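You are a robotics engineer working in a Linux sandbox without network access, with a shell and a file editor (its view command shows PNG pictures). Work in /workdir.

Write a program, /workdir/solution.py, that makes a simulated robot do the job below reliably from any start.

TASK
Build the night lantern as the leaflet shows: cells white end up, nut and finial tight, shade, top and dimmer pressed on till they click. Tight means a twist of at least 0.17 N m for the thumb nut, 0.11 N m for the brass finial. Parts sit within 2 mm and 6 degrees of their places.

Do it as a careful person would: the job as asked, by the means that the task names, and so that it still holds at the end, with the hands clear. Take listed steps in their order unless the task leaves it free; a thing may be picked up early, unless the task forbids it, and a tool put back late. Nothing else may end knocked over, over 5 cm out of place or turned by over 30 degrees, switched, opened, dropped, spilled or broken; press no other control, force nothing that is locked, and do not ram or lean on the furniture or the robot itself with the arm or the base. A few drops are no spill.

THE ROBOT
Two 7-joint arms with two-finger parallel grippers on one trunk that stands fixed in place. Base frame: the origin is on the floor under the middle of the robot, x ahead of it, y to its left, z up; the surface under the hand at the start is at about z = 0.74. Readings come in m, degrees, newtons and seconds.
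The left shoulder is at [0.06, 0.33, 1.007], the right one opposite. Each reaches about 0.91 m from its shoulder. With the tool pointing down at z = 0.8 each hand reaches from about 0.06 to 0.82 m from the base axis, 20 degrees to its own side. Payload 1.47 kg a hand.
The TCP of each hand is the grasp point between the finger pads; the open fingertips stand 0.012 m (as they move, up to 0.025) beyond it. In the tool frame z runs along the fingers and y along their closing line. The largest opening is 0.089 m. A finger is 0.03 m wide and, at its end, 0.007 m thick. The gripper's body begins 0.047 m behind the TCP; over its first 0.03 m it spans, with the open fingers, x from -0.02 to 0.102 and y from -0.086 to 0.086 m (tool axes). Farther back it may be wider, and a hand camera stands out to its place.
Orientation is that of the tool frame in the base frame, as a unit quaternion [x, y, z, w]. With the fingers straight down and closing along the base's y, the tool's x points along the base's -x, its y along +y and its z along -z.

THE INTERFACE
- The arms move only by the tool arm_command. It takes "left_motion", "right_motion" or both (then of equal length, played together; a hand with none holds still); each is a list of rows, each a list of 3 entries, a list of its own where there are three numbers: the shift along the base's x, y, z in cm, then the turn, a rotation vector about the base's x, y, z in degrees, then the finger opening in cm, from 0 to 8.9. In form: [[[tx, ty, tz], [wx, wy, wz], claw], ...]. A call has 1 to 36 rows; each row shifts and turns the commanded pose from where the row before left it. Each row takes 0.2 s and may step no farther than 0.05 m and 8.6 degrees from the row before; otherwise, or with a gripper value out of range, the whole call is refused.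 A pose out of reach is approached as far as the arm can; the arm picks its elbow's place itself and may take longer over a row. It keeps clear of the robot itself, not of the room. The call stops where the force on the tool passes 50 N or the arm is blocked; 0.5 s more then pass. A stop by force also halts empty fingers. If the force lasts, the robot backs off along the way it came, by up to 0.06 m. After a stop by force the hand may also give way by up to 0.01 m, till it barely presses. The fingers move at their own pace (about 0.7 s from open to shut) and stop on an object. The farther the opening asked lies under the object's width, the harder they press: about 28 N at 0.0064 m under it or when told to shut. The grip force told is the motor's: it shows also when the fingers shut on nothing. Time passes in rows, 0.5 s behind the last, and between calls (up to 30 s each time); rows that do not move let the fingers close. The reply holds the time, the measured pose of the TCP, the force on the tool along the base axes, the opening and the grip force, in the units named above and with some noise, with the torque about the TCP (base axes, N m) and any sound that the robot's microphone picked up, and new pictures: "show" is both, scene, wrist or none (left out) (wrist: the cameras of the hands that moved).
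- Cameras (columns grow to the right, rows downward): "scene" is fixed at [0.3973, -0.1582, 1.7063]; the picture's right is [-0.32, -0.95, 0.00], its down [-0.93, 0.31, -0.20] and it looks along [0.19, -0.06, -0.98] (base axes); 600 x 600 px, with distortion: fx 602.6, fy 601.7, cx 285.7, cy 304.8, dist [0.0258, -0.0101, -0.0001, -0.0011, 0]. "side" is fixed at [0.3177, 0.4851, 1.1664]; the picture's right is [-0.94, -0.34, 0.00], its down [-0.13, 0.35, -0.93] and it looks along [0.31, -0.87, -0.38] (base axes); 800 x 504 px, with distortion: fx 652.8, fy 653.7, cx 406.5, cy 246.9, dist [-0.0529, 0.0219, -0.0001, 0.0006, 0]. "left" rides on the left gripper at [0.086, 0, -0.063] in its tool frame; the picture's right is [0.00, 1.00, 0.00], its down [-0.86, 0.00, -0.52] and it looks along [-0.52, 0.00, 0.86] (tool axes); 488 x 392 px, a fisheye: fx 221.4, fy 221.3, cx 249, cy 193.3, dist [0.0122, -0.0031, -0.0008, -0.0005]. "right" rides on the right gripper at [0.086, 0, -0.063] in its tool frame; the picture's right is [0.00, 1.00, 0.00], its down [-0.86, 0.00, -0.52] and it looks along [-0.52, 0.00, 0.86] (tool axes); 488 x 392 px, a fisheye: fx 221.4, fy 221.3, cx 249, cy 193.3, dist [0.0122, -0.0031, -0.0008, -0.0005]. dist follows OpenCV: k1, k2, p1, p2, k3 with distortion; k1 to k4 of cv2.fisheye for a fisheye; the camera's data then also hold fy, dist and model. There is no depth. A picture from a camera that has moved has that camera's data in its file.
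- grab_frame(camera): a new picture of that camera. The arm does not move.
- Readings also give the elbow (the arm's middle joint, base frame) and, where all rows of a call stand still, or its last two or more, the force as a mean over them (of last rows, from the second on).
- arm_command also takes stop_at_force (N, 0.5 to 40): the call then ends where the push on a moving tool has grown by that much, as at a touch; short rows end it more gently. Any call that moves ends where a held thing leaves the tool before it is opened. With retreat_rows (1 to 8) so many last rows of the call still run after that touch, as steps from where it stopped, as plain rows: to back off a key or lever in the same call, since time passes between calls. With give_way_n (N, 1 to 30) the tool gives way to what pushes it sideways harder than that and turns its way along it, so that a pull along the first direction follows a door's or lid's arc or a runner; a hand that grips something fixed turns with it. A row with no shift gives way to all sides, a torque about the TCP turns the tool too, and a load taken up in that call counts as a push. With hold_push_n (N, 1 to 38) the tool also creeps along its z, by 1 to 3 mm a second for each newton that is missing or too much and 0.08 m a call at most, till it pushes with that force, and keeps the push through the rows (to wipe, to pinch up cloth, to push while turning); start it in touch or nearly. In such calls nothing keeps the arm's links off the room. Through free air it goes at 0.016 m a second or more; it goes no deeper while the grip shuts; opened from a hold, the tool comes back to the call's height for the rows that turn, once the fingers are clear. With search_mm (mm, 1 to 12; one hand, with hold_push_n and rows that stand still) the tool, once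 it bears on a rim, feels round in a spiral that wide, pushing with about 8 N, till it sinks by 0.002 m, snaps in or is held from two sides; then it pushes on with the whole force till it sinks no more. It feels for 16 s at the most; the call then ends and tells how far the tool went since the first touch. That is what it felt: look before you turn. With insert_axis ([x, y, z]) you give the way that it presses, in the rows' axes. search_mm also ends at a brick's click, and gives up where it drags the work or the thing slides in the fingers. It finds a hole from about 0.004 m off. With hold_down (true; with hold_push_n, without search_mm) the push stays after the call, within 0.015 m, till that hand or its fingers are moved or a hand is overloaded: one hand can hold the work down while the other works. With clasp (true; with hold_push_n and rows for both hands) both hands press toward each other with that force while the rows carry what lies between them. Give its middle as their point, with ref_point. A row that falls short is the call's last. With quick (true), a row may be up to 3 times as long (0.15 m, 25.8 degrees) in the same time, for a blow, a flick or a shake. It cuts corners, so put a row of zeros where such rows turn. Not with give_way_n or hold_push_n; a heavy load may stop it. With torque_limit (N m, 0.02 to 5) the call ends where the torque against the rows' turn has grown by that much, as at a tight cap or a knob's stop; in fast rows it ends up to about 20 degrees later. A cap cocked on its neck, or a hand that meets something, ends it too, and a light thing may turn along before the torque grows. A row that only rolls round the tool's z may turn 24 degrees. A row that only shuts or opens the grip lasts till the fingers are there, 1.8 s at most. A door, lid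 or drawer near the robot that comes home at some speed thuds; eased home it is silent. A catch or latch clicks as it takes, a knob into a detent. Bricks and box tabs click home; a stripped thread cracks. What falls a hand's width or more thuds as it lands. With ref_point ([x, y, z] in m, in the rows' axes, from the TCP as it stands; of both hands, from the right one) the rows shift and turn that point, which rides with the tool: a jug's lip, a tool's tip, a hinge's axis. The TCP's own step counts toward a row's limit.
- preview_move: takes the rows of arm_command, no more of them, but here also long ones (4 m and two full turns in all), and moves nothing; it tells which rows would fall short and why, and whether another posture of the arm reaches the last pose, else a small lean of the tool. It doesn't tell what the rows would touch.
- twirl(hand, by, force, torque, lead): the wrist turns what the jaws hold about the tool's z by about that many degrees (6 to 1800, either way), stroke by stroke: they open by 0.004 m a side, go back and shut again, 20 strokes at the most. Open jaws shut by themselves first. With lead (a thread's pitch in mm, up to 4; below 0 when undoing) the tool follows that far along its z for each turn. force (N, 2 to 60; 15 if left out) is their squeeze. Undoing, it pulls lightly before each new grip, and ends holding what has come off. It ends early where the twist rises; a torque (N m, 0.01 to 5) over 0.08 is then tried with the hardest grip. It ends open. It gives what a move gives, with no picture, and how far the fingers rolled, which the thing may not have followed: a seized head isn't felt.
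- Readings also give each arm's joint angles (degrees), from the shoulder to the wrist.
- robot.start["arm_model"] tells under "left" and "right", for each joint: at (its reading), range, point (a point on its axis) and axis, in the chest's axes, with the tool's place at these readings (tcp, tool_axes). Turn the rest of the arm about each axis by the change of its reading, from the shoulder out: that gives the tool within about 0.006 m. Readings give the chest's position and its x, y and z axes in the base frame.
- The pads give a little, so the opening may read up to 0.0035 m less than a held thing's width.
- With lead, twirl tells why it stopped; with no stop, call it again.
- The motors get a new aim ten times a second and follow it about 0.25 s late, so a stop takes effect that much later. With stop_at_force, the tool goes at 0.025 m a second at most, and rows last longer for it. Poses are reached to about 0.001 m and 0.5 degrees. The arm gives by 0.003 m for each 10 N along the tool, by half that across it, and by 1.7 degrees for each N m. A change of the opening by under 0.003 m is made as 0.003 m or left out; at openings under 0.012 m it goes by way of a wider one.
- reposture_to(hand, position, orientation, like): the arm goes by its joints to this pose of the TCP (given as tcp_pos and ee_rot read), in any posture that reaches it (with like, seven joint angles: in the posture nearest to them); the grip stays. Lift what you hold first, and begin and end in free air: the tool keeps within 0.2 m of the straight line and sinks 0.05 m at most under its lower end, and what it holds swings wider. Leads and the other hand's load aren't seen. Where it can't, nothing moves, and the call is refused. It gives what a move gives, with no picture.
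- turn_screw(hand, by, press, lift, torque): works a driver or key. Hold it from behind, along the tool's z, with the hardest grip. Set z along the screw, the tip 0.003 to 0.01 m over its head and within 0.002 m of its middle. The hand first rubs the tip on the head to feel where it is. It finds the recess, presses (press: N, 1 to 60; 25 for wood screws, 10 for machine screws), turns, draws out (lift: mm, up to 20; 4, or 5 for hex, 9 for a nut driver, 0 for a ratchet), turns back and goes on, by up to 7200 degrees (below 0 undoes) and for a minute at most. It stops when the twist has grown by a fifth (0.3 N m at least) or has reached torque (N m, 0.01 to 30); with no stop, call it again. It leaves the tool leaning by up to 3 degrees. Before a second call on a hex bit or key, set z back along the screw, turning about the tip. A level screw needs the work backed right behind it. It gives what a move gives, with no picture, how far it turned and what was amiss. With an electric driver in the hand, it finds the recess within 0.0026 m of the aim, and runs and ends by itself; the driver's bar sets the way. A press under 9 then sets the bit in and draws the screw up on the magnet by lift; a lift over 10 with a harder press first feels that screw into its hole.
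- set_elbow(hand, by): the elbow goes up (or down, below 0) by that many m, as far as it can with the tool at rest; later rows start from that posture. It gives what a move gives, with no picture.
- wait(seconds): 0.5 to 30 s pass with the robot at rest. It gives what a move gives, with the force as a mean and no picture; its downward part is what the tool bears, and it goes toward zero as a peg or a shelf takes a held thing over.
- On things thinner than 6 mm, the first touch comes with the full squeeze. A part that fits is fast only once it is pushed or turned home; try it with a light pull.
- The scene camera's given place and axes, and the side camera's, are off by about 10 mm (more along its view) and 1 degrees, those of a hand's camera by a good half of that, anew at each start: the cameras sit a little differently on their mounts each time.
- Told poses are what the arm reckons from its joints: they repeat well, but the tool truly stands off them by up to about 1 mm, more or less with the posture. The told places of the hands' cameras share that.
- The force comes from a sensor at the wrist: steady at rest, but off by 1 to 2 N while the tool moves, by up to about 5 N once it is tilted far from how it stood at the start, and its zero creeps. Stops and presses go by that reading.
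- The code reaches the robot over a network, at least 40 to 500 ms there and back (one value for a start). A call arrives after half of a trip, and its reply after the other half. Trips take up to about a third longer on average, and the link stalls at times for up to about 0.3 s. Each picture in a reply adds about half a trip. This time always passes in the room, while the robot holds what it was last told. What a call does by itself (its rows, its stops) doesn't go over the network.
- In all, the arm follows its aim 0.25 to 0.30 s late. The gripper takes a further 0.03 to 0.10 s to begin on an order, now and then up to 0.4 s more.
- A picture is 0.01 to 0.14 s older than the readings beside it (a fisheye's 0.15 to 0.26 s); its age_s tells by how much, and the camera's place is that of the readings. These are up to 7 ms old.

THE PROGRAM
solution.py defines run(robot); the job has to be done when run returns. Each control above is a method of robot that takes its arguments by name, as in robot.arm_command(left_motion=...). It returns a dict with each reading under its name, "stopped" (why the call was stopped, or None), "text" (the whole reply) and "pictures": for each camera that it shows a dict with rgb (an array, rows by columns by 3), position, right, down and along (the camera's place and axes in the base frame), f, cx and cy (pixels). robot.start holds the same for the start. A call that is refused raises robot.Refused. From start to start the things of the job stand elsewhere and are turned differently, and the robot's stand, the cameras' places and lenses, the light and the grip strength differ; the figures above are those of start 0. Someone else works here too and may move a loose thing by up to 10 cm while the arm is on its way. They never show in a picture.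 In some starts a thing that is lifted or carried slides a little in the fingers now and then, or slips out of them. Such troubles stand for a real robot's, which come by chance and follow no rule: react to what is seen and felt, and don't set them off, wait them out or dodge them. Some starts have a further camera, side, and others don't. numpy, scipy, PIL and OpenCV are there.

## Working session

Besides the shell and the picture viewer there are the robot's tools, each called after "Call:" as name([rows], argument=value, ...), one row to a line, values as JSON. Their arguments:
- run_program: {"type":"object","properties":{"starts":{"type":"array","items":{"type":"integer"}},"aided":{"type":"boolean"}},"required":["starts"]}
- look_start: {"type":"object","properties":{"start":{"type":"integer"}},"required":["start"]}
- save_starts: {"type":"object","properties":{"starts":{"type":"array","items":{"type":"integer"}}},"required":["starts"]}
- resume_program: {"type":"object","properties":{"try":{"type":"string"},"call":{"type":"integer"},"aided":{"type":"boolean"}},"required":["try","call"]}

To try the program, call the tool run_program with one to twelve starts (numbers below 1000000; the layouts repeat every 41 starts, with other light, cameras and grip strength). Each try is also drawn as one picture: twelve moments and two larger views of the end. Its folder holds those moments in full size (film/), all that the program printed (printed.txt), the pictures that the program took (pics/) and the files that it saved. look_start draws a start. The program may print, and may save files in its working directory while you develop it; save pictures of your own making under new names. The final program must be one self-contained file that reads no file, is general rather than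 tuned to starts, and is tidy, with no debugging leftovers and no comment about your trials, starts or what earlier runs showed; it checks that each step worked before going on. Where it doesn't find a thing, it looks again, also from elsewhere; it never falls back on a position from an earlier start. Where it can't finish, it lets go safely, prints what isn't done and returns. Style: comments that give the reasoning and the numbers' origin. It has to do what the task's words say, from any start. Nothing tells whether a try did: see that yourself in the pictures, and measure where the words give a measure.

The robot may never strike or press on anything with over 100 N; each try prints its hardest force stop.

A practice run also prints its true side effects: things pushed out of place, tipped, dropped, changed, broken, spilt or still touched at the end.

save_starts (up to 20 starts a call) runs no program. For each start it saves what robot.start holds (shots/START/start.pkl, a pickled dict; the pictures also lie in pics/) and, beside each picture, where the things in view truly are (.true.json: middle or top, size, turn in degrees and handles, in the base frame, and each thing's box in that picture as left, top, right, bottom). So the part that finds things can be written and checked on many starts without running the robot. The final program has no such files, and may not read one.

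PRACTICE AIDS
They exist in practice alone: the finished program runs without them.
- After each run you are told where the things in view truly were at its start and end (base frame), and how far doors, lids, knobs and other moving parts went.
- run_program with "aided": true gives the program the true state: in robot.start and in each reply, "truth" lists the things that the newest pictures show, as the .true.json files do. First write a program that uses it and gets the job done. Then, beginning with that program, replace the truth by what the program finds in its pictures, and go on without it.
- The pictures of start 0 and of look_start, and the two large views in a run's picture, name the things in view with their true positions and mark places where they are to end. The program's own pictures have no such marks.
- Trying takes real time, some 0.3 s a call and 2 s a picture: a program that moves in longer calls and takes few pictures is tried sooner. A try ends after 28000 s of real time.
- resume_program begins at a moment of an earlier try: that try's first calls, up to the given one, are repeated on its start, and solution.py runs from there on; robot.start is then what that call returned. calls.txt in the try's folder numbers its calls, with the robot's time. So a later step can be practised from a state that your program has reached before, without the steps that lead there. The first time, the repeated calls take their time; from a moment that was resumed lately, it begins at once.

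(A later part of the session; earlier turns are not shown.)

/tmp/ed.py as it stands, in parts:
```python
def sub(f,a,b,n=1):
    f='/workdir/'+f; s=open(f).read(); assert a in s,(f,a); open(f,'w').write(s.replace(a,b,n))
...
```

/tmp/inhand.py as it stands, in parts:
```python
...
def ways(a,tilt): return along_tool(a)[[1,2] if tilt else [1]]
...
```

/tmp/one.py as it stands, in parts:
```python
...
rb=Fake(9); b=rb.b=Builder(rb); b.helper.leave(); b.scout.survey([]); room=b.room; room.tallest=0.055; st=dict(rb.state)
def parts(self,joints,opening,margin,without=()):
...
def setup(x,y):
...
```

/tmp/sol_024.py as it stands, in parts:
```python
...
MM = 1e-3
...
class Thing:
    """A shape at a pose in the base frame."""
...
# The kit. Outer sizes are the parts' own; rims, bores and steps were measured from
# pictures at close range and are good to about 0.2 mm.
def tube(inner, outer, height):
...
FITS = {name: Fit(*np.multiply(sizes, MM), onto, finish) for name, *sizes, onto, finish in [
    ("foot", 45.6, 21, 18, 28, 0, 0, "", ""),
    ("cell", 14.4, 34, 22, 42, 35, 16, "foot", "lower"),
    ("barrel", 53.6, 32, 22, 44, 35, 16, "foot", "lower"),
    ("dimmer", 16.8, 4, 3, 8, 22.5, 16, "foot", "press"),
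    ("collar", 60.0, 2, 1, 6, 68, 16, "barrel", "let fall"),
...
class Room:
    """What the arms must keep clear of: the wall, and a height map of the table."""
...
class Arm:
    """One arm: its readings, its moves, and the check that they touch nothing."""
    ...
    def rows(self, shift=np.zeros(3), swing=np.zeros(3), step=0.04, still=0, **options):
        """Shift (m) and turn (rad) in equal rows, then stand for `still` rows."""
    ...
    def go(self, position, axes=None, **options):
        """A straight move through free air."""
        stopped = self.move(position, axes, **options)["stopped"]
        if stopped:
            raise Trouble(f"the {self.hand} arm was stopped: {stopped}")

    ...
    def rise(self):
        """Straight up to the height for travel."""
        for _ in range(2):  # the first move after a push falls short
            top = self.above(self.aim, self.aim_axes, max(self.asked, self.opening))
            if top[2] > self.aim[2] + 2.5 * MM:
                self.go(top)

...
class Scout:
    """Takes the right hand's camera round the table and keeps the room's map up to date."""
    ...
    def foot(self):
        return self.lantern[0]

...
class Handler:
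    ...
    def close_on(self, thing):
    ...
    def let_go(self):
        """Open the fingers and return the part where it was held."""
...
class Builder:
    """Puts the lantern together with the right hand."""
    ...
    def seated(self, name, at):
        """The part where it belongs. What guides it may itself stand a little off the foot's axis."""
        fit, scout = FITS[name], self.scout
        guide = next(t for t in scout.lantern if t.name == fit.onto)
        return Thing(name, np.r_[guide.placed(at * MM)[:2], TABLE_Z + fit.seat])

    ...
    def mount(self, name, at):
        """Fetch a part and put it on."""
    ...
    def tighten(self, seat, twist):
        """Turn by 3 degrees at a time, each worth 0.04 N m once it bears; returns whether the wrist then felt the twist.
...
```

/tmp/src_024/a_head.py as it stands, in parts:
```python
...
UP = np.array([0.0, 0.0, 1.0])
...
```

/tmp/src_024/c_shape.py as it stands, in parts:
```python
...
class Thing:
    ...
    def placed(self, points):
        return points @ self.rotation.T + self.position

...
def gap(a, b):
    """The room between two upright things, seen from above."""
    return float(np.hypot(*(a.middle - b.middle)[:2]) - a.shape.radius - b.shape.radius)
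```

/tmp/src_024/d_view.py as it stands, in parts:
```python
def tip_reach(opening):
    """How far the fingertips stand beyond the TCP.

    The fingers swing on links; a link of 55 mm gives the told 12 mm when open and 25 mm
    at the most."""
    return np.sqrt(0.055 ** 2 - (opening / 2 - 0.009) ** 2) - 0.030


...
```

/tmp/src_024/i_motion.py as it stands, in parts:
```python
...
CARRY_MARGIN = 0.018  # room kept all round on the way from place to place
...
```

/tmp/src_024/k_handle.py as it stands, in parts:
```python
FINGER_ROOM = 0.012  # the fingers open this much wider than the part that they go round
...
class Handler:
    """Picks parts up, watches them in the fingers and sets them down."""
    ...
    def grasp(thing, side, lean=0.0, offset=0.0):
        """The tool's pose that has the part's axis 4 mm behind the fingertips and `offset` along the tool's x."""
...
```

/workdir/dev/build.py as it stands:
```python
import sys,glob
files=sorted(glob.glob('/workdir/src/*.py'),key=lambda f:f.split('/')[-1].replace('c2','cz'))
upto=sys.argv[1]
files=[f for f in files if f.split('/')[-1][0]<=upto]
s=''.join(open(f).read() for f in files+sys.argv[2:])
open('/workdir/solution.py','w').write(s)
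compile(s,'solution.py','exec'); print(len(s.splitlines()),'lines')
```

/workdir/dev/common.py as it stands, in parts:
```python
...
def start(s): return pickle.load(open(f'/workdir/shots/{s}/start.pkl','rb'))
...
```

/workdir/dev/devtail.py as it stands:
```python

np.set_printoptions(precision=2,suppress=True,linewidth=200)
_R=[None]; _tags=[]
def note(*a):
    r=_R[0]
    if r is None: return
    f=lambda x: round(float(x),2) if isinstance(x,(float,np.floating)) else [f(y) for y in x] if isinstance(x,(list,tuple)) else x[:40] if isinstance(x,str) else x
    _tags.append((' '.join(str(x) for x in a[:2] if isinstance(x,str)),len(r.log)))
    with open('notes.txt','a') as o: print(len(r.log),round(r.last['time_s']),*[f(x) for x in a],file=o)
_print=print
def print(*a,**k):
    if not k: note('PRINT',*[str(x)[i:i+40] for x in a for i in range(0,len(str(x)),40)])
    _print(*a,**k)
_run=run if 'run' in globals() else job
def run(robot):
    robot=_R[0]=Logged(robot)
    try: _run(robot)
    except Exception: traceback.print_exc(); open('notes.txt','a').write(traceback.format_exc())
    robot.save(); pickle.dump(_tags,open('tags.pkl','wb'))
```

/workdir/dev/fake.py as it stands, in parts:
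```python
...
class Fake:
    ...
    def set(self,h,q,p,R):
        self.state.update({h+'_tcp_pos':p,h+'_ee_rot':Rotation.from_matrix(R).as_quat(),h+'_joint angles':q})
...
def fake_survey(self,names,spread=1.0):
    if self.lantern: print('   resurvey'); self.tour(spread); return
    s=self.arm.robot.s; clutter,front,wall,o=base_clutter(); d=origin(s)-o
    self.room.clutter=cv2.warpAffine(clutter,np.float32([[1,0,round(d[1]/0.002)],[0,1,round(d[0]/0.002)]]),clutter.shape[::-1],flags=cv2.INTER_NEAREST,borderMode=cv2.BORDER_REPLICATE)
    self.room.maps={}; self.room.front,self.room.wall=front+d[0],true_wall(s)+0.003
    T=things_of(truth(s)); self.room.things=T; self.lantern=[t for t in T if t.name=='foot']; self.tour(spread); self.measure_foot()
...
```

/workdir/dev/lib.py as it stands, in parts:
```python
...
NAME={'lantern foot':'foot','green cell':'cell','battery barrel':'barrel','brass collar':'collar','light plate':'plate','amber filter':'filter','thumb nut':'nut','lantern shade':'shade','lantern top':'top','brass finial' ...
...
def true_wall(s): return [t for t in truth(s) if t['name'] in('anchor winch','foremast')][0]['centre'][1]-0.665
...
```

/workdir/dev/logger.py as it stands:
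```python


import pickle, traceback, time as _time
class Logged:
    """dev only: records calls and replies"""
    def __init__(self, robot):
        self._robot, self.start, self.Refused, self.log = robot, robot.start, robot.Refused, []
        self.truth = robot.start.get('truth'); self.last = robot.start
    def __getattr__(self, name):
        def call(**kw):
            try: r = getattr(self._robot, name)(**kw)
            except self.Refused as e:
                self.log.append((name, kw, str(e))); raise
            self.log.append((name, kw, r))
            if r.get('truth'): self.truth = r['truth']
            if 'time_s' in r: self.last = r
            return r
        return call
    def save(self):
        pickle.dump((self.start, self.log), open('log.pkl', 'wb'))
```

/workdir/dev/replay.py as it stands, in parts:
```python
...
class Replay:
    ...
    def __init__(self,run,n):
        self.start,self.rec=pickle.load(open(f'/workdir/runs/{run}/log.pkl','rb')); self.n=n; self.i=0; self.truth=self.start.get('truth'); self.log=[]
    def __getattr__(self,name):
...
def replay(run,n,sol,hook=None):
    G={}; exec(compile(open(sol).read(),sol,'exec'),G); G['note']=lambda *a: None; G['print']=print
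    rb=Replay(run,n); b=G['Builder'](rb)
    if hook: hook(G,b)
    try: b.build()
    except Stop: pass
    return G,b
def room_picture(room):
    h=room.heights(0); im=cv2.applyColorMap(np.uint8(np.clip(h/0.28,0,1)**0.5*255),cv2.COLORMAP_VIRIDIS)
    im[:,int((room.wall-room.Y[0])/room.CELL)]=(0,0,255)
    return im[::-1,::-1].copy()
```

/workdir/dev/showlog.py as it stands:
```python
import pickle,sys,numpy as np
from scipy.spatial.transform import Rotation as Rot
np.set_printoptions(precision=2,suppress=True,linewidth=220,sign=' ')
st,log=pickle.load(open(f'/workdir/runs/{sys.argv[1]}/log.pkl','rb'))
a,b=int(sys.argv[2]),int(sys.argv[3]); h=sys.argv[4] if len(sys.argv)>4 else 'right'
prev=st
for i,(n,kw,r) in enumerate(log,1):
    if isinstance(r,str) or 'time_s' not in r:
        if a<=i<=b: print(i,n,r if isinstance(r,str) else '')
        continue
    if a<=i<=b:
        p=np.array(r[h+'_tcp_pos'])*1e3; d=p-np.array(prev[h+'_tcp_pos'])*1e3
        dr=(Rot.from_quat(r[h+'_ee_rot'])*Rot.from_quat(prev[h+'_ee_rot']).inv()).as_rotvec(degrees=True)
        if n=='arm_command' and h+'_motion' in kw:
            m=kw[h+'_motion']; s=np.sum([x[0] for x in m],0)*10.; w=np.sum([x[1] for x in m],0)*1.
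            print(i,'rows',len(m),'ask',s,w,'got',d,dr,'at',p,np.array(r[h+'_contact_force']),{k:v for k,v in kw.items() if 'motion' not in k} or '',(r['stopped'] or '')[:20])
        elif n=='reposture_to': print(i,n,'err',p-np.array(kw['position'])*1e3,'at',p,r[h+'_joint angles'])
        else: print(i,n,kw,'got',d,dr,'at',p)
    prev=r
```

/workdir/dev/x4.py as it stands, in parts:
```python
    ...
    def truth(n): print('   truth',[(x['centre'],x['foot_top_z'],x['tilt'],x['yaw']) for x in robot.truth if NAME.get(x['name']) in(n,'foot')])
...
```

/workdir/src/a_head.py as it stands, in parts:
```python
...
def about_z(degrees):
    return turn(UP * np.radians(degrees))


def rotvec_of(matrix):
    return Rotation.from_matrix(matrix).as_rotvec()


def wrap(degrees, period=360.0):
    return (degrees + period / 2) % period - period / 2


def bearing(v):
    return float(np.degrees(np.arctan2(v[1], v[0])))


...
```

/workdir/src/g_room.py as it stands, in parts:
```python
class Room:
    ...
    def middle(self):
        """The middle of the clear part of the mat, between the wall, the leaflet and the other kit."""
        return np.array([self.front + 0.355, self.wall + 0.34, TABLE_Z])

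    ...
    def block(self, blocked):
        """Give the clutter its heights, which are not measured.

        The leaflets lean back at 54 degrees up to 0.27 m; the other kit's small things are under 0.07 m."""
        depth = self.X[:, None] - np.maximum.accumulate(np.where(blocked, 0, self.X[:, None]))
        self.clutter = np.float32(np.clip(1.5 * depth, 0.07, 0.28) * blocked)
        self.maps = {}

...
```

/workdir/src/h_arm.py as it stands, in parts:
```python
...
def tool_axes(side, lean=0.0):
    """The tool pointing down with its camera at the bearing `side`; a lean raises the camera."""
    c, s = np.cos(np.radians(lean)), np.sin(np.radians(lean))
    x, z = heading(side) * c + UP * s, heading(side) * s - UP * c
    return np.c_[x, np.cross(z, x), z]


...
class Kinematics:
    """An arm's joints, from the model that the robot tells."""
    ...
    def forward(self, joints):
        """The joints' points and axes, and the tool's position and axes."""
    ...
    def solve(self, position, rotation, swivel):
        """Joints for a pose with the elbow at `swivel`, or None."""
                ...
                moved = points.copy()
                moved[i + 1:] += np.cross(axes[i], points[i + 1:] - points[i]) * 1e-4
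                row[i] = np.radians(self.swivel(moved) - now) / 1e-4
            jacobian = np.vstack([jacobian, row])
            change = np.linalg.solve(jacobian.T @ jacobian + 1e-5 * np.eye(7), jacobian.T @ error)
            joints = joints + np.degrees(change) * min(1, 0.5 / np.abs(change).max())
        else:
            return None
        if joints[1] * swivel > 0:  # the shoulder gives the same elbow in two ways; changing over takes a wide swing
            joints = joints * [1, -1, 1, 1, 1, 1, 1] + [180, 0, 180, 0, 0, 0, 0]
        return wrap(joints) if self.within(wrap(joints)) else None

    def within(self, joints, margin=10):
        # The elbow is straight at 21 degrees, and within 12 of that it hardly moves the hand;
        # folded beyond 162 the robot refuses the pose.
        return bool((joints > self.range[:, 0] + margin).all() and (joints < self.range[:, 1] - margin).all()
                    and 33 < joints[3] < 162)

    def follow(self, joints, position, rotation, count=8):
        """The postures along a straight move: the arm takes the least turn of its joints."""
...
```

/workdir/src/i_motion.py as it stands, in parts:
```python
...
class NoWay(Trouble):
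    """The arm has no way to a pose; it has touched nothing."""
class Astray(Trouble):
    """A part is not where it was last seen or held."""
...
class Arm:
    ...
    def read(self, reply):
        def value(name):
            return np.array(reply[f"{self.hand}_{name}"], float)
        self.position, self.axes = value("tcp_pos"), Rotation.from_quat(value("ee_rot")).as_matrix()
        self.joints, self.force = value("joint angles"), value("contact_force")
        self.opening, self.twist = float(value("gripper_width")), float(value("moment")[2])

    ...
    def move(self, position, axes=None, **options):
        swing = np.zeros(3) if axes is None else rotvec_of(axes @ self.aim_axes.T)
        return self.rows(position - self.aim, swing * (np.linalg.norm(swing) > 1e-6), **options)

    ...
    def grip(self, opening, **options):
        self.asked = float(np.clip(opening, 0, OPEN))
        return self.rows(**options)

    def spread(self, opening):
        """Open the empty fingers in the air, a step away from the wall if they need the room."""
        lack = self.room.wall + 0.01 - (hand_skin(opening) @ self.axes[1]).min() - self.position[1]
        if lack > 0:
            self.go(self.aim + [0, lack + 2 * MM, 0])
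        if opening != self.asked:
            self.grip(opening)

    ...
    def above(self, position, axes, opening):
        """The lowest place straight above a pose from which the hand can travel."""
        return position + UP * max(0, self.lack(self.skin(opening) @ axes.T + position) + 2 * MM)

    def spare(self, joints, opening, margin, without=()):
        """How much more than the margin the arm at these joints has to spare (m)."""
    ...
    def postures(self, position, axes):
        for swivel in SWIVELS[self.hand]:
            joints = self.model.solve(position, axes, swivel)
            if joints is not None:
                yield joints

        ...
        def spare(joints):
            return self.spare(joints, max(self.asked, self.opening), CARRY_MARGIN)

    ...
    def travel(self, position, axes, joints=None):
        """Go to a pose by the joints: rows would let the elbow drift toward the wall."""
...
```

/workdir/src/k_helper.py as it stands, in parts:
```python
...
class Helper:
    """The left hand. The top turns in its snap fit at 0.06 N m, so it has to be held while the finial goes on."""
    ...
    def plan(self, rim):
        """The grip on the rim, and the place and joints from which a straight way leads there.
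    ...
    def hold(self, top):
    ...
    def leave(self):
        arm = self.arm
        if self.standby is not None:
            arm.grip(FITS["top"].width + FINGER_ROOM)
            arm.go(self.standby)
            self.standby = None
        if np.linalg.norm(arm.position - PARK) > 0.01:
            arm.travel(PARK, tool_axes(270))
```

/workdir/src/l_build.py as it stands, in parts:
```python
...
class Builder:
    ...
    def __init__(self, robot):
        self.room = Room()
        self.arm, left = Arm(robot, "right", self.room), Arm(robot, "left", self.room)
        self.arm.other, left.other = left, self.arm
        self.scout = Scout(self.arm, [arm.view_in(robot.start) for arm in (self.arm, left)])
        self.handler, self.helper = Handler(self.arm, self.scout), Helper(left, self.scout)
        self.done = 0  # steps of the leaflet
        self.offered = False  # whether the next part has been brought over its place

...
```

```bash
cd /workdir; export OMP_NUM_THREADS=1 OPENBLAS_NUM_THREADS=1; sed -i 's/Fake(9)/Fake(4)/' /tmp/one.py; cat > /tmp/g3.py <<'E'
exec(open('/tmp/one.py').read().split("if __name__")[0])
cv2.imwrite('/workdir/view/a.png',room_picture(room))
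h=b.helper.arm; a=b.arm
for x,y in[(0.46,-0.18),(0.58,-0.18)]:
    f,L,seat,side,q=setup(x,y); h.asked=h.opening=0.062
    position,axes,standby,joints=b.helper.plan(L[-1].placed(UP*0.005)); print(h.joints.round(),joints.round(),bearing(-axes[:,2]),standby)
    ch=np.linspace(h.position,standby,30)
    for qq in np.linspace(h.joints,joints,11): print('  ',parts(h,qq,0.062,CARRY_MARGIN),round(h.spare(qq,0.062,CARRY_MARGIN)*1e3),round(KDTree(ch).query(h.model.forward(qq)[2])[0],2))
for x,y in[(0.52,-0.1),(0.46,-0.42)]:
    f,L,seat,side,q=setup(x,y); b.helper.hold(L[-1]); print(h.joints.round(),q.round())
    ql=a.model.follow(q,*Handler.grasp(seat,side))[-1]; rb.set('right',ql,*Handler.grasp(seat,side)); a.read(rb.state); j=a.joints
    for d in range(0,330,30):
        j=a.model.follow(j,a.position,a.axes@about_z(d),2)[-1]
        print(d,j.round(),round(a.spare(j,0.0248,0.008,L)*1e3,1),parts(a,j,0.0248,0.008,L)[:2],a.model.within(j))
E
python3 /tmp/g3.py
```

```text
[-165.   38.  160.  117.  -12.   99.  -93.] [ -9.  22.  43. 132. 116.  50.  20.] 98.10607630592114 [ 0.45 -0.09  0.91]
   (array([104., 117., 329.]), (1, 4), array([0.33, 0.42, 1.15])) 104 0.0
   (array([ 65., 117., 325.]), (36, 15), array([0.36, 0.34, 1.13])) 65 0.02
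   (array([ 50., 117., 276.]), (36, 36), array([0.38, 0.27, 1.12])) 50 0.04
   (array([ 57., 117., 215.]), (36, 36), array([0.4 , 0.2 , 1.12])) 57 0.07
   (array([ 45.,  76., 157.]), (36, 36), array([0.41, 0.14, 1.12])) 45 0.1
   (array([33., 29., 99.]), (36, 36), array([0.42, 0.08, 1.11])) 29 0.11
   (array([189., -10.,  43.]), (36, 36), array([0.44, 0.03, 1.09])) -10 0.12
   (array([151., -39.,  -9.]), (36, 36), array([ 0.45, -0.01,  1.05])) -39 0.1
   (array([103., -78., -49.]), (36, 36), array([ 0.45, -0.05,  1.01])) -78 0.08
   (array([ 44.,   3., -68.]), (36, 36), array([ 0.45, -0.07,  0.96])) 0 0.04
   (array([  2.,  27., -63.]), (36, 36), array([ 0.45, -0.09,  0.91])) 2 0.0
[-165.   38.  160.  117.  -12.   99.  -93.] [  1.  31.  30. 115. 116.  46.  25.] 105.5563602514087 [ 0.55 -0.09  0.91]
   (array([104., 117., 346.]), (0, 4), array([0.33, 0.42, 1.15])) 104 0.0
   (array([ 79., 117., 306.]), (36, 11), array([0.37, 0.35, 1.14])) 79 0.03
   (array([ 77., 117., 263.]), (36, 11), array([0.4 , 0.28, 1.15])) 77 0.06
   (array([ 81., 117., 222.]), (36, 14), array([0.42, 0.22, 1.16])) 81 0.09
   (array([ 71.,  90., 184.]), (36, 15), array([0.45, 0.17, 1.16])) 71 0.12
   (array([ 58.,  41., 149.]), (36, 27), array([0.49, 0.11, 1.15])) 41 0.14
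   (array([177.,  -1.,  87.]), (36, 36), array([0.52, 0.06, 1.12])) -1 0.14
   (array([175., -35.,  23.]), (36, 36), array([0.54, 0.01, 1.08])) -35 0.12
   (array([105., -74., -30.]), (36, 36), array([ 0.55, -0.03,  1.02])) -74 0.09
   (array([ 48., -38., -60.]), (36, 36), array([ 0.56, -0.07,  0.96])) -38 0.04
   (array([  2.,  37., -63.]), (36, 36), array([ 0.56, -0.09,  0.91])) 2 0.0
[  -2.   37.   52.  131. -160.   66.  -35.] [ -85.  -45.   92.  106.   46.   78. -110.]
0 [ -86.  -46.   94.  108.   49.   75. -111.] 4.5 (array([141., 117.,  22.]), (36, 35)) True
30 [-86. -52.  91. 107.  53.  79. -84.] 4.3 (array([141., 117.,  22.]), (36, 35)) True
60 [-86. -56.  88. 107.  57.  82. -56.] 4.0 (array([141., 117.,  22.]), (36, 35)) True
90 [-86. -61.  86. 107.  61.  86. -28.] 4.7 (array([141., 117.,  18.]), (14, 19)) True
120 [-87. -65.  83. 106.  64.  89.   1.] 3.6 (array([141., 117.,   7.]), (14, 19)) True
150 [-87. -68.  81. 106.  67.  92.  30.] -3.1 (array([141., 117.,  -3.]), (14, 19)) True
180 [-88. -71.  79. 106.  69.  95.  59.] -11.8 (array([141., 117., -12.]), (14, 19)) True
210 [-88. -74.  78. 106.  71.  97.  88.] -19.3 (array([141., 117., -19.]), (14, 19)) True
240 [-89. -77.  76. 105.  73. 100. 117.] -26.4 (array([141., 117., -26.]), (13, 19)) True
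270 [-90. -79.  75. 105.  75. 102. 147.] -32.4 (array([141., 117., -32.]), (13, 19)) True
300 [-90. -81.  73. 105.  77. 103. 177.] -37.5 (array([141., 117., -37.]), (13, 19)) False
[ 45.  65.  18.  60. 105.  34.  45.] [ -99.  -46.   71.  128.   44.   76. -108.]
0 [-100.  -46.   75.  130.   47.   72. -109.] 4.4 (array([141., 117.,  22.]), (36, 35)) True
30 [-102.  -52.   75.  130.   52.   77.  -83.] 3.9 (array([141., 117.,  22.]), (36, 35)) True
60 [-104.  -58.   74.  129.   56.   81.  -56.] 6.3 (array([141., 117.,  22.]), (36, 35)) True
90 [-106.  -64.   73.  129.   59.   86.  -28.] 3.6 (array([141., 117.,  22.]), (36, 35)) True
120 [-108.  -69.   72.  128.   62.   90.    0.] 4.7 (array([141., 117.,  22.]), (36, 35)) True
150 [-110.  -73.   71.  128.   65.   94.   28.] 4.0 (array([141., 117.,  20.]), (4, 13)) True
180 [-112.  -77.   70.  128.   67.   98.   57.] 4.4 (array([141., 117.,  14.]), (4, 14)) True
210 [-113.  -81.   68.  127.   69.  101.   86.] 3.9 (array([141., 117.,   9.]), (11, 15)) True
240 [-115.  -84.   67.  127.   71.  105.  115.] -2.4 (array([141., 117.,  -2.]), (4, 18)) True
270 [-116.  -88.   66.  127.   73.  107.  144.] -12.0 (array([141., 117., -12.]), (4, 18)) True
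300 [-117.  -90.   65.  127.   75.  110.  173.] -21.5 (array([141., 116., -22.]), (4, 19)) False
```

View /workdir/view/a.png

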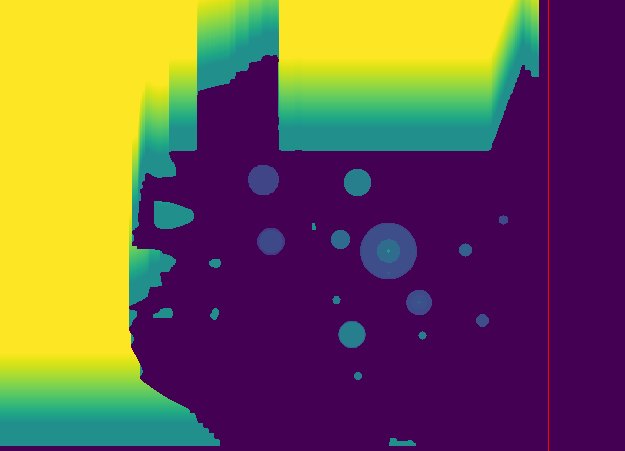

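```bash
cd /workdir; export OMP_NUM_THREADS=1 OPENBLAS_NUM_THREADS=1; cat > /tmp/lay.py <<'E'
import sys; sys.path.insert(0,'/workdir/dev')
from lib import *
seen={}
for s in range(30):
    for t in truth(s):
        if t['name'] not in NAME:
            seen.setdefault(t['name'],[]).append([t['centre'][0]-t['size'][0]/2,t['centre'][1],t['centre'][2]+t['size'][2]/2-0.74,t['centre'][0]])
for n,v in seen.items():
    v=np.array(v); print(n.ljust(24),len(v),'x min',v[:,0].min().round(2),v[:,3].min().round(2),'y',v[:,1].min().round(2),v[:,1].max().round(2),'top',v[:,2].max().round(3))
K=Kinematics(start(0),'left')
for p in[(0.42,0.4,1.15),(0.48,0.4,1.12),(0.45,0.42,1.1)]:
    for side in(0,330,300,270,45):
        q=K.solve(np.array(p),tool_axes(side),-15); print(p,side,None if q is None else q.round())
print([start(s)['left_joint angles'] for s in range(0,30,5)])
E
python3 /tmp/lay.py
```

```text
anchor winch             30 x min 0.47 0.48 y 0.06 0.16 top 0.014
foremast                 30 x min 0.57 0.57 y 0.06 0.16 top 0.062
deck crane               29 x min 0.45 0.48 y 0.15 0.25 top 0.03
(0.42, 0.4, 1.15) 0 [-158.   22.  155.  106.   -9.   94.   -2.]
(0.42, 0.4, 1.15) 330 [-158.   22.  155.  106.   -9.   94.  -32.]
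(0.42, 0.4, 1.15) 300 [-158.   22.  155.  106.   -9.   94.  -62.]
(0.42, 0.4, 1.15) 270 [-158.   22.  155.  106.   -9.   94.  -92.]
(0.42, 0.4, 1.15) 45 [-158.   22.  155.  106.   -9.   94.   43.]
(0.48, 0.4, 1.12) 0 [-135.   14.  134.  102.  -10.   89.   -0.]
(0.48, 0.4, 1.12) 330 [-135.   14.  134.  102.  -10.   89.  -30.]
(0.48, 0.4, 1.12) 300 [-135.   14.  134.  102.  -10.   89.  -60.]
(0.48, 0.4, 1.12) 270 [-135.   14.  134.  102.  -10.   89.  -90.]
(0.48, 0.4, 1.12) 45 [-135.   14.  134.  102.  -10.   89.   45.]
(0.45, 0.42, 1.1) 0 [-151.   19.  146.  110.  -10.   85.   -3.]
(0.45, 0.42, 1.1) 330 [-151.   19.  146.  110.  -10.   85.  -33.]
(0.45, 0.42, 1.1) 300 [-151.   19.  146.  110.  -10.   85.  -63.]
(0.45, 0.42, 1.1) 270 [-151.   19.  146.  110.  -10.   85.  -93.]
(0.45, 0.42, 1.1) 45 [-152.   19.  146.  110.  -10.   85.   42.]
[[26.4, 5.3, 11.2, 89.2, -1.0, 85.6, -142.3], [26.5, 6.5, 12.4, 92.7, -1.5, 80.8, -140.8], [25.1, 4.6, 12.3, 98.8, -1.0, 76.7, -142.4], [27.8, -0.5, 5.6, 105.8, 0.1, 74.7, -146.6], [29.0, 1.0, 5.5, 105.0, -0.1, 74.0, -145.5], [60.6, -8.3, -17.8, 103.3, -2.5, 84.5, -136.7]]
```

```bash
cd /workdir; export OMP_NUM_THREADS=1 OPENBLAS_NUM_THREADS=1; python3 - <<'E'
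import sys; sys.path.insert(0,'/tmp')
from ed import *
sub('src/h_arm.py','''        if joints[1] * swivel > 0:  # the shoulder gives the same elbow in two ways; changing over takes a wide swing
''','''        # The shoulder gives the same elbow in two ways. Changing over takes a wide swing, so each arm keeps to one.
        if joints[1] > 0 if self.inward > 0 else abs(wrap(joints[2])) > 90:
''')
sub('src/g_room.py','''        The leaflets lean back at 54 degrees up to 0.27 m; the other kit's small things are under 0.07 m."""''','''        The leaflets, at the back, lean at 54 degrees up to 0.27 m. Of the other kit,
        the small things are under 0.07 m and the hull is 0.12 m high."""''')
sub('src/g_room.py','''        self.clutter = np.float32(np.clip(1.5 * depth, 0.07, 0.28) * blocked)
''','''        most = np.clip(1.5 * (self.X[:, None] - self.middle[0] - 0.08), 0.13, 0.28)
        self.clutter = np.float32(np.clip(1.5 * depth, 0.07, most) * blocked)
''')
sub('src/k_helper.py','[0.33, 0.42, 1.15]','[0.42, 0.42, 1.10]')
sub('src/k_helper.py','tool_axes(270)','tool_axes(0)')
sub('dev/fake.py','    self.room.maps={}; self.room.front,self.room.wall=front+d[0],true_wall(s)+0.003','    self.room.maps={}; self.room.front,self.room.wall=0.2,true_wall(s)+0.003; self.room.block(self.room.clutter>0)')
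E
time timeout 550 python3 /tmp/grid.py 4
```

```text
start 4 wall -0.5970000000000001
-0.02    no!  30+r   rt!  30+r  15 r  15       .
-0.10  -60    15 r -45   -30   -30   -30   -15  
-0.18      . -30   -30   -30   -30   -30   -45  
-0.26      . -30   -30   -30   -30   -30    15 r
-0.34      . -30   -30   -30   -30   -30     no 
-0.42      . -30 r -30 r -30     no      .     .
real	1m21.120s
user	1m20.965s
sys	0m0.130s
```

```bash
cd /workdir; export OMP_NUM_THREADS=1 OPENBLAS_NUM_THREADS=1; cat > dev/mkresume.py <<'E'
"""state of a logged try at a call, as a literal for a resume script"""
import sys,zlib,base64; sys.path.insert(0,'/workdir/dev')
from replay import *
run,n,sol=sys.argv[1],int(sys.argv[2]),sys.argv[3]
G,b=replay(run,n,sol); st=pickle.load(open(f'/workdir/runs/{run}/log.pkl','rb'))[0]
T=lambda t:(t.name,t.position.tolist(),t.rotation.tolist())
S=dict(start={k:v for k,v in st.items() if k not in('pictures','truth')},blocked=np.packbits(b.room.clutter>0).tobytes(),wall=float(b.room.wall),front=float(b.room.front),lantern=[T(t) for t in b.scout.lantern],loose=[T(t) for t in b.scout.loose],
       load=b.arm.load and T(b.arm.load),width=b.arm.load_width,asked=b.arm.asked,mount=b.arm.mount.tolist(),done=b.done)
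open('/tmp/state.py','w').write('\nimport zlib,base64,pickle\nSTATE=pickle.loads(zlib.decompress(base64.b64decode(%r)))\n'%base64.b64encode(zlib.compress(pickle.dumps(S))).decode()+'''
def restored(robot):
    S=STATE; robot.start={**S['start'],**robot.start}
    b=Builder.__new__(Builder); room=b.room=Room(); room.wall,room.front=S['wall'],S['front']; room.tallest=0.055
    room.block(np.unpackbits(np.frombuffer(S['blocked'],np.uint8))[:room.clutter.size].reshape(room.clutter.shape)>0); room.mat=room.clutter==0
    b.arm,left=Arm(robot,'right',room),Arm(robot,'left',room); b.arm.other,left.other=left,b.arm; b.arm.mount[:]=S['mount']
    s=b.scout=Scout.__new__(Scout); s.arm,s.room,s.first_views,s.search,s.fallen=b.arm,room,[],None,set()
    s.lantern=[Thing(*t) for t in S['lantern']]; s.measured=s.foot.position; room.things=s.lantern+[Thing(*t) for t in S['loose']]
    b.handler,b.helper=Handler(b.arm,s),Helper(left,s); b.done,b.offered=S['done'],True; room.clicks=sum(FITS[t.name].finish=='press' for t in s.lantern)
    b.arm.load,b.arm.load_width,b.arm.asked=S['load'] and Thing(*S['load']),S['width'],S['asked']
    return b
''')
print(S['lantern'][-1],S['load'])
E
time python3 dev/mkresume.py 024_start50 416 /tmp/sol_024.py
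cat > dev/y3.py <<'E'

def run(robot):
    b=restored(robot); arm,left=b.arm,b.helper.arm; base={}
    def show(t,**k):
        r=arm.rows(show='both',**k)
        T=r.get('truth') or []; T=T if isinstance(T,list) else T['things']
        T={x['name'].split()[-1]:x for x in T if x['name'].split()[-1] in('finial','top','shade','plate','foot','nut')}
        for k,x in T.items(): base.setdefault(k,x['yaw'])
        print(t,'R',r['right_moment'],r['right_contact_force'],'L',r['left_moment'],r['left_contact_force'],round(r['left_gripper_width']*1e3,1),{k:round((base[k]-x['yaw']+90)%360-90) for k,x in sorted(T.items())},T.get('top',{}).get('centre'),b.room.clicks)
    show('start')
    part=b.handler.let_go(); arm.go(arm.aim+UP*0.03); show('up')
    b.helper.hold(b.scout.lantern[-1]); show('held')
    arm.go(arm.aim-UP*0.03); b.handler.close_on(part); show('both')
    seat=b.seated('finial',np.zeros(3))
    print(b.tighten(seat,1.4)); show('tight')
    for i in range(4):
        for j in range(3):
            arm.rows(swing=arm.aim_axes[:, 2] * np.radians(4), still=1, hold_push_n=2); note('more',arm.twist,arm.opening/MM,b.height/MM,arm.force)
        show('more')
    for f in (12,24):
        try: left.rows(still=6,hold_push_n=f,insert_axis=[0,0,-1]); print('left press',left.force,left.position/MM); show('pressed')
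        except Trouble as e: print(e)
    b.handler.let_go(); arm.rise(); show('off'); b.helper.leave(); show('left')
E
python3 dev/build.py l /tmp/state.py dev/y3.py dev/logger.py dev/devtail.py
```

```text
barrel: the barrel is not where it was
('top', [0.5673243277971667, -0.21406184725946814, 0.863], [[0.9999973721149423, -0.002292545138549037, 0.0], [0.0022925451385495616, 0.999997372114941, 0.0], [0.0, 0.0, 1.0]]) ('finial', [0.000715091272231427, -1.0932186297109578e-17, 0.03769954921598094], [[-0.7022609362839762, 0.7119067052830442, -0.0042918926587255995], [0.7118427664724859, 0.7022609362839762, 0.010461987877601137], [0.010461987877601137, 0.0042918926587255995, -0.9999360611894419]])
2069 lines
real	0m49.075s
user	0m48.278s
sys	0m1.477s
```

Call:
resume_program(try="024_start50", call=416, aided=true)

```text
start 50: the program ran to its end; ended at 974 s after 5 calls; force stops 0; side effects: none; picture: runs/028_start50/film.png
truly, at the start (base frame, m): lantern foot middle [0.568, -0.214, 0.783], turned -88.0 degrees; green cell middle [0.356, -0.042, 0.765], turned 18.0 degrees; green cell middle [0.474, -0.068, 0.765], turned 111.0 degrees; green cell middle [0.617, -0.3, 0.765], turned -158.0 degrees; battery barrel middle [0.564, -0.035, 0.766], turned -153.0 degrees; brass collar middle [0.37, -0.127, 0.746], turned -44.0 degrees; light plate middle [0.467, 0.046, 0.747], turned 112.0 degrees; amber filter middle [0.674, -0.28, 0.757], turned -88.0 degrees; thumb nut middle [0.458, -0.284, 0.748], turned -91.0 degrees; lantern shade middle [0.603, -0.407, 0.766], turned -80.0 degrees; lantern top middle [0.49, -0.491, 0.753], turned 144.0 degrees; brass finial middle [0.559, -0.338, 0.754], turned -70.0 degrees; dimmer cap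 middle [0.47, -0.209, 0.747], turned 83.0 degrees; foremast middle [0.575, 0.115, 0.771], turned -90.0 degrees; anchor winch middle [0.475, 0.115, 0.747], turned -90.0 degrees; deck crane middle [0.475, 0.2, 0.755], turned -90.0 degrees
truly, at the end (base frame, m): lantern foot middle [0.566, -0.214, 0.783], turned -83.0 degrees; battery barrel middle [0.567, -0.214, 0.782], turned 16.0 degrees; brass collar middle [0.566, -0.214, 0.762], turned -41.0 degrees; light plate middle [0.567, -0.214, 0.815], turned 114.0 degrees; lantern shade middle [0.567, -0.213, 0.843], turned -88.0 degrees; lantern top middle [0.567, -0.213, 0.876], turned -135.0 degrees; brass finial middle [0.567, -0.213, 0.895], turned -148.0 degrees; dimmer cap middle [0.524, -0.219, 0.764], turned 177.0 degrees; lantern leaflet middle [0.888, -0.223, 0.873], turned -92.0 degrees; foremast middle [0.575, 0.115, 0.771], turned -90.0 degrees; crane tower middle [0.475, 0.28, 0.755], turned -90.0 degrees; model hull middle [0.565, 0.356, 0.802], turned -90.0 degrees; anchor winch middle [0.475, 0.115, 0.747], turned -90.0 degrees; deck crane middle [0.475, 0.2, 0.755], turned -90.0 degrees
start R [0.01, -0.09, 0.01] [-1.0, -0.4, 0.0] L [0.03, 0.02, 0.01] [0.1, -0.1, 0.1] 88.7 {'finial': 0, 'foot': 0, 'plate': 0, 'shade': 0, 'top': 0} [0.567, -0.213, 0.876] 3
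up R [0.1, -0.1, -0.02] [-0.6, -0.5, -0.6] L [0.01, 0.0, 0.01] [0.1, 0.0, 0.2] 88.7 {'finial': 0, 'foot': 0, 'plate': 0, 'shade': 0, 'top': 0} [0.567, -0.213, 0.876] 3
Traceback (most recent call last):
  File "solution.py", line 2067, in run
    try: _run(robot)
         ~~~~^^^^^^^
  File "solution.py", line 2019, in run
    b.helper.hold(b.scout.lantern[-1]); show('held')
    ~~~~~~~~~~~~~^^^^^^^^^^^^^^^^^^^^^
  File "solution.py", line 1611, in hold
    position, axes, standby, joints = self.plan(top.placed(UP * 0.005))
                                      ~~~~~~~~~^^^^^^^^^^^^^^^^^^^^^^^^
  File "solution.py", line 1605, in plan
    raise NoWay("the left hand cannot get at the top")
<run_path>.NoWay: the left hand cannot get at the top
```

```bash
cd /workdir; export OMP_NUM_THREADS=1 OPENBLAS_NUM_THREADS=1; cat > src/k_helper.py <<'E'


PARK = np.array([0.42, 0.42, 1.10])  # the left hand's place, out of the right arm's way


class Helper:
    """The left hand. The top turns in its snap fit at 0.06 N m, so it has to be held while the finial goes on."""

    def __init__(self, arm):
        self.arm, self.room = arm, arm.room
        self.standby = None  # where it came in from, for as long as it is at the lantern

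    def plan(self, top):
        """The grip on the top's rim, and the place and joints from which a straight way leads there.

        The hand is nearly level with its camera down, so that all of it stays under the right one."""
        arm, rim = self.arm, top.placed(UP * 0.005)  # the pads then end 9 mm under the right hand's fingertips
        toward = bearing(arm.model.shoulder - rim)
        lantern = [t for t in self.room.things + self.room.unsure if gap(t, top) < 0]
        for degrees in (-30, -15, -45, 15, -60, 30):  # straight on, the wrist would be at its stop
            axes = tool_axes(toward + degrees, -80)
            position = rim - axes[:, 2] * (tip_reach(FITS["top"].width) - 0.008)
            standby = arm.above(position - axes[:, 2] * 0.08, axes, arm.asked)
            for joints in arm.postures(standby, axes):
                way = arm.model.follow(joints, position, axes, count=4)
                if (arm.spare(joints, arm.asked, CARRY_MARGIN) >= 0
                        and all(arm.model.within(q) and arm.spare(q, arm.asked, 0.008, lantern) >= 0 for q in way)):
                    return position, axes, standby, joints
        raise NoWay("the left hand cannot get at the top")

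    def hold(self, top):
        arm, width = self.arm, FITS["top"].width
        arm.spread(width + FINGER_ROOM)
        position, axes, standby, joints = self.plan(top)
        arm.travel(standby, axes, joints)
        self.standby = standby
        if arm.move(position, stop_at_force=5)["stopped"]:
            raise Astray("the left hand met something at the top")
        note("left at", arm.position / MM, arm.force, arm.joints)
        arm.grip(0, still=10, give_way_n=1.5)  # it centres itself by feel: 4 N would tip the lantern
        note("left holds", (arm.position - position) / MM, rotvec_of(arm.axes @ axes.T) * 57.3, arm.force, arm.opening / MM)
        if abs(arm.opening - width) > 3 * MM:
            raise Astray("the left hand did not close on the top")

    def leave(self):
        arm = self.arm
        if self.standby is not None:
            arm.grip(FITS["top"].width + FINGER_ROOM)
            arm.go(self.standby)
            self.standby = None
        if np.linalg.norm(arm.position - PARK) > 0.01:
            arm.travel(PARK, tool_axes(0))
E
sed -i 's/Helper(left, self.scout)/Helper(left)/' src/l_build.py; sed -i 's/Helper(left,s)/Helper(left)/' dev/mkresume.py /tmp/state.py; python3 dev/build.py l /tmp/state.py dev/y3.py dev/logger.py dev/devtail.py
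```

```text
2069 lines
```

Call:
resume_program(try="024_start50", call=416, aided=true)

```text
start 50: the program ran to its end; ended at 1041 s after 48 calls; force stops 0; side effects: none; picture: runs/029_start50/film.png
truly, at the start (base frame, m): lantern foot middle [0.568, -0.214, 0.783], turned -88.0 degrees; green cell middle [0.356, -0.042, 0.765], turned 18.0 degrees; green cell middle [0.474, -0.068, 0.765], turned 111.0 degrees; green cell middle [0.617, -0.3, 0.765], turned -158.0 degrees; battery barrel middle [0.564, -0.035, 0.766], turned -153.0 degrees; brass collar middle [0.37, -0.127, 0.746], turned -44.0 degrees; light plate middle [0.467, 0.046, 0.747], turned 112.0 degrees; amber filter middle [0.674, -0.28, 0.757], turned -88.0 degrees; thumb nut middle [0.458, -0.284, 0.748], turned -91.0 degrees; lantern shade middle [0.603, -0.407, 0.766], turned -80.0 degrees; lantern top middle [0.49, -0.491, 0.753], turned 144.0 degrees; brass finial middle [0.559, -0.338, 0.754], turned -70.0 degrees; dimmer cap middle [0.47, -0.209, 0.747], turned 83.0 degrees; foremast middle [0.575, 0.115, 0.771], turned -90.0 degrees; anchor winch middle [0.475, 0.115, 0.747], turned -90.0 degrees; deck crane middle [0.475, 0.2, 0.755], turned -90.0 degrees
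truly, at the end (base frame, m): lantern foot middle [0.567, -0.214, 0.783], turned -83.0 degrees; battery barrel middle [0.567, -0.214, 0.782], turned 16.0 degrees; brass collar middle [0.566, -0.214, 0.762], turned -41.0 degrees; light plate middle [0.567, -0.214, 0.815], turned 114.0 degrees; lantern shade middle [0.568, -0.214, 0.843], turned -88.0 degrees; lantern top middle [0.568, -0.214, 0.876], turned -136.0 degrees; brass finial middle [0.568, -0.214, 0.895], turned -161.0 degrees; dimmer cap middle [0.524, -0.219, 0.764], turned 177.0 degrees; lantern leaflet middle [0.888, -0.223, 0.873], turned -92.0 degrees; model hull middle [0.565, 0.356, 0.802], turned -90.0 degrees; crane tower middle [0.475, 0.28, 0.755], turned -90.0 degrees; foremast middle [0.575, 0.115, 0.771], turned -90.0 degrees; anchor winch middle [0.475, 0.115, 0.747], turned -90.0 degrees; deck crane middle [0.475, 0.2, 0.755], turned -90.0 degrees; hatch cover middle [0.67, 0.38, 0.744], turned -90.0 degrees
start R [0.01, -0.09, 0.01] [-1.0, -0.4, 0.0] L [0.03, 0.02, 0.01] [0.1, -0.1, 0.1] 88.7 {'finial': 0, 'foot': 0, 'plate': 0, 'shade': 0, 'top': 0} [0.567, -0.213, 0.876] 3
up R [0.1, -0.1, -0.02] [-0.6, -0.5, -0.6] L [0.01, 0.0, 0.01] [0.1, 0.0, 0.2] 88.7 {'finial': 0, 'foot': 0, 'plate': 0, 'shade': 0, 'top': 0} [0.567, -0.213, 0.876] 3
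held R [0.05, -0.07, -0.01] [-0.5, -0.2, -0.5] L [-0.03, 0.02, -0.1] [1.0, 0.4, -0.1] 49.5 {'finial': 0, 'foot': 0, 'plate': 0, 'shade': 0, 'top': 0} [0.567, -0.213, 0.876] 3
both R [0.03, -0.09, 0.01] [-0.8, -0.3, 0.1] L [-0.03, 0.03, -0.11] [1.1, 0.2, -0.1] 49.5 {'finial': 0, 'foot': 0, 'plate': 0, 'shade': 0, 'top': 0} [0.567, -0.213, 0.876] 3
True
tight R [0.0, -0.07, 0.31] [-1.2, -1.3, 2.2] L [-0.05, 0.04, -0.33] [2.3, 0.4, -0.2] 49.5 {'finial': 12, 'foot': 0, 'plate': 0, 'shade': 0, 'top': 0} [0.567, -0.213, 0.876] 3
more R [0.02, -0.03, 0.18] [-2.5, -0.4, 3.8] L [-0.05, 0.05, -0.23] [2.2, 0.3, -0.3] 49.5 {'finial': 12, 'foot': 0, 'plate': 0, 'shade': 0, 'top': 0} [0.567, -0.213, 0.876] 3
more R [0.02, -0.01, 0.16] [-1.2, -1.1, -0.1] L [-0.1, 0.01, -0.23] [2.2, 0.3, -0.5] 49.5 {'finial': 12, 'foot': 0, 'plate': 0, 'shade': 0, 'top': 0} [0.567, -0.213, 0.876] 3
more R [-0.02, -0.15, 0.27] [-1.9, 0.3, -0.4] L [-0.03, -0.01, -0.32] [2.7, 0.5, 0.0] 49.5 {'finial': 12, 'foot': 0, 'plate': 0, 'shade': 0, 'top': 0} [0.567, -0.213, 0.876] 3
more R [0.0, -0.09, 0.21] [-2.1, 0.1, 2.1] L [0.0, 0.03, -0.28] [2.5, 0.3, 0.1] 49.5 {'finial': 12, 'foot': 0, 'plate': 0, 'shade': 0, 'top': 0} [0.567, -0.213, 0.876] 3
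left press [-1.   5.3 12.2] [ 564.7 -199.9  870.8]
pressed R [-0.02, -0.13, 0.07] [-1.0, -1.1, 2.1] L [-0.14, 0.19, -0.14] [-0.8, 5.0, 12.1] 49.5 {'finial': 12, 'foot': 0, 'plate': 0, 'shade': 0, 'top': 0} [0.567, -0.213, 0.876] 3
left press [-5.6 10.1 22.5] [ 564.7 -201.   869.1]
pressed R [-0.07, -0.03, -0.07] [-0.4, -2.3, 2.0] L [-0.49, 0.17, -0.08] [-5.6, 9.1, 21.9] 49.5 {'finial': 12, 'foot': 0, 'plate': 0, 'shade': 0, 'top': 1} [0.567, -0.214, 0.876] 3
off R [0.02, -0.15, -0.01] [-1.0, 0.0, -0.4] L [-0.35, 0.06, -0.07] [-4.7, 10.3, 22.1] 49.5 {'finial': 13, 'foot': 0, 'plate': 0, 'shade': 0, 'top': 1} [0.568, -0.214, 0.876] 3
left R [0.0, -0.1, -0.01] [-0.7, 0.2, -0.8] L [0.04, 0.0, 0.01] [0.0, -0.3, 0.1] 61.2 {'finial': 13, 'foot': 0, 'plate': 0, 'shade': 0, 'top': 1} [0.568, -0.214, 0.876] 3
```

```bash
cd /workdir; cat runs/029_start50/notes.txt | grep -v PRINT | cut -c1-200; python3 dev/showlog.py 029_start50 5 12 left | cut -c1-260; ls runs/029_start50/pics
```

```text
7 983 left at [ 564.3 -200.   869.9] [ 0.9 -0.2 -0.1] [ 15.   47.1  28.7  94.8 117.2  38.3  23.6]
8 986 left holds [0.53 0.19 0.45] [ 0.22 -0.01 -0.04] [1.1 0.3 0. ] 49.5
11 989 grip finial 135 0 24.8
15 994 grip finial 135 0 24.8
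16 996 twist 0.19 24.8 141.0 [-1.4 -0.5  2.4]
17 997 twist 0.2 24.8 140.9 [-0.8 -0.4  2. ]
18 998 twist 0.19 24.8 140.9 [-1.  -1.4  2.5]
19 999 twist 0.24 24.5 140.9 [-0.7 -1.7  0.7]
20 1000 twist 0.32 24.8 140.8 [-1.3 -1.3  2.4]
22 1003 more 0.21 24.8 140.5 [-1.3 -0.3  1.5]
23 1004 more 0.21 24.8 140.2 [-1.  -1.2  0. ]
24 1005 more 0.21 24.8 140.1 [-2.5 -0.4  3.7]
26 1008 more 0.29 24.8 140.1 [-2.1 -1.4  2.1]
27 1009 more 0.29 24.8 140.0 [-1.2 -0.2  2.2]
28 1010 more 0.24 24.8 140.0 [-1.  -1.   0.4]
30 1013 more 0.18 24.8 139.8 [-5.1 -0.5  4.3]
31 1014 more 0.2 24.5 139.8 [-2.  -0.4  2. ]
32 1015 more 0.25 24.8 139.7 [-1.9 -0.2  0.2]
34 1018 more 0.27 24.8 139.6 [-1.7 -0.2  2. ]
35 1019 more 0.21 24.8 139.5 [-4.  -0.2  3.2]
36 1020 more 0.2 24.8 139.4 [-2.4  0.   2.6]
5 rows 1 ask [ 0.  0.  0.] [ 0.  0.  0.] got [ 0.  0.  0.] [ 0.  0.  0.] at [  330.5   419.5  1080.4] [ 0.3  0.   0.3]  
6 reposture_to err [-0.34 -0.77 -0.19] at [ 546.  -124.   907.1] [5.3, 33.2, 29.6, 111.4, 115.2, 44.9, 26.1]
7 rows 3 ask [ 17.74 -76.76 -36.74] [ 0.  0.  0.] got [ 18.3 -76.  -37.2] [ 0.07 -0.03 -0.17] at [ 564.3 -200.   869.9] [ 0.9 -0.2 -0.1] {'stop_at_force': 5} 
8 rows 10 ask [ 0.  0.  0.] [ 0.  0.  0.] got [ 0.3  0.2  1.1] [ 0.   -0.02  0.23] at [ 564.6 -199.8  871. ] [ 1.1  0.3  0. ] {'give_way_n': 1.5} 
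9 arm_command {'right_motion': [[[0, 0, 0], [0, 0, 0], 3.2799999999999994]], 'show': 'both'} got [ 0.  0.  0.] [ 0.  0.  0.] at [ 564.6 -199.8  871. ]
10 arm_command {'right_motion': [[[0.0, 0.0, -3.0000000000000027], [0.0, 0.0, 0.0], 3.2799999999999994]]} got [ 0.  0.  0.] [-0.18  0.03  0.06] at [ 564.6 -199.8  871. ]
11 arm_command {'right_motion': [[[0, 0, 0], [0, 0, 0], 0.0]]} got [ 0.  0.  0.] [ 0.11  0.02 -0.11] at [ 564.6 -199.8  871. ]
12 arm_command {'right_motion': [[[0, 0, 0], [0, 0, 0], 0.0]], 'show': 'both'} got [ 0.  0.  0.] [ 0.  0.  0.] at [ 564.6 -199.8  871. ]
471_right.json
471_right.png
471_scene.json
471_scene.png
474_right.json
474_right.png
474_scene.json
474_scene.png
479_right.json
479_right.png
479_scene.json
479_scene.png
482_right.json
482_right.png
482_scene.json
482_scene.png
491_right.json
491_right.png
491_scene.json
491_scene.png
495_right.json
495_right.png
495_scene.json
495_scene.png
499_right.json
499_right.png
499_scene.json
499_scene.png
503_right.json
503_right.png
503_scene.json
503_scene.png
507_right.json
507_right.png
507_scene.json
507_scene.png
509_right.json
509_right.png
509_scene.json
509_scene.png
511_right.json
511_right.png
511_scene.json
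511_scene.png
514_right.json
514_right.png
514_scene.json
514_scene.png
518_right.json
518_right.png
518_scene.json
518_scene.png
```

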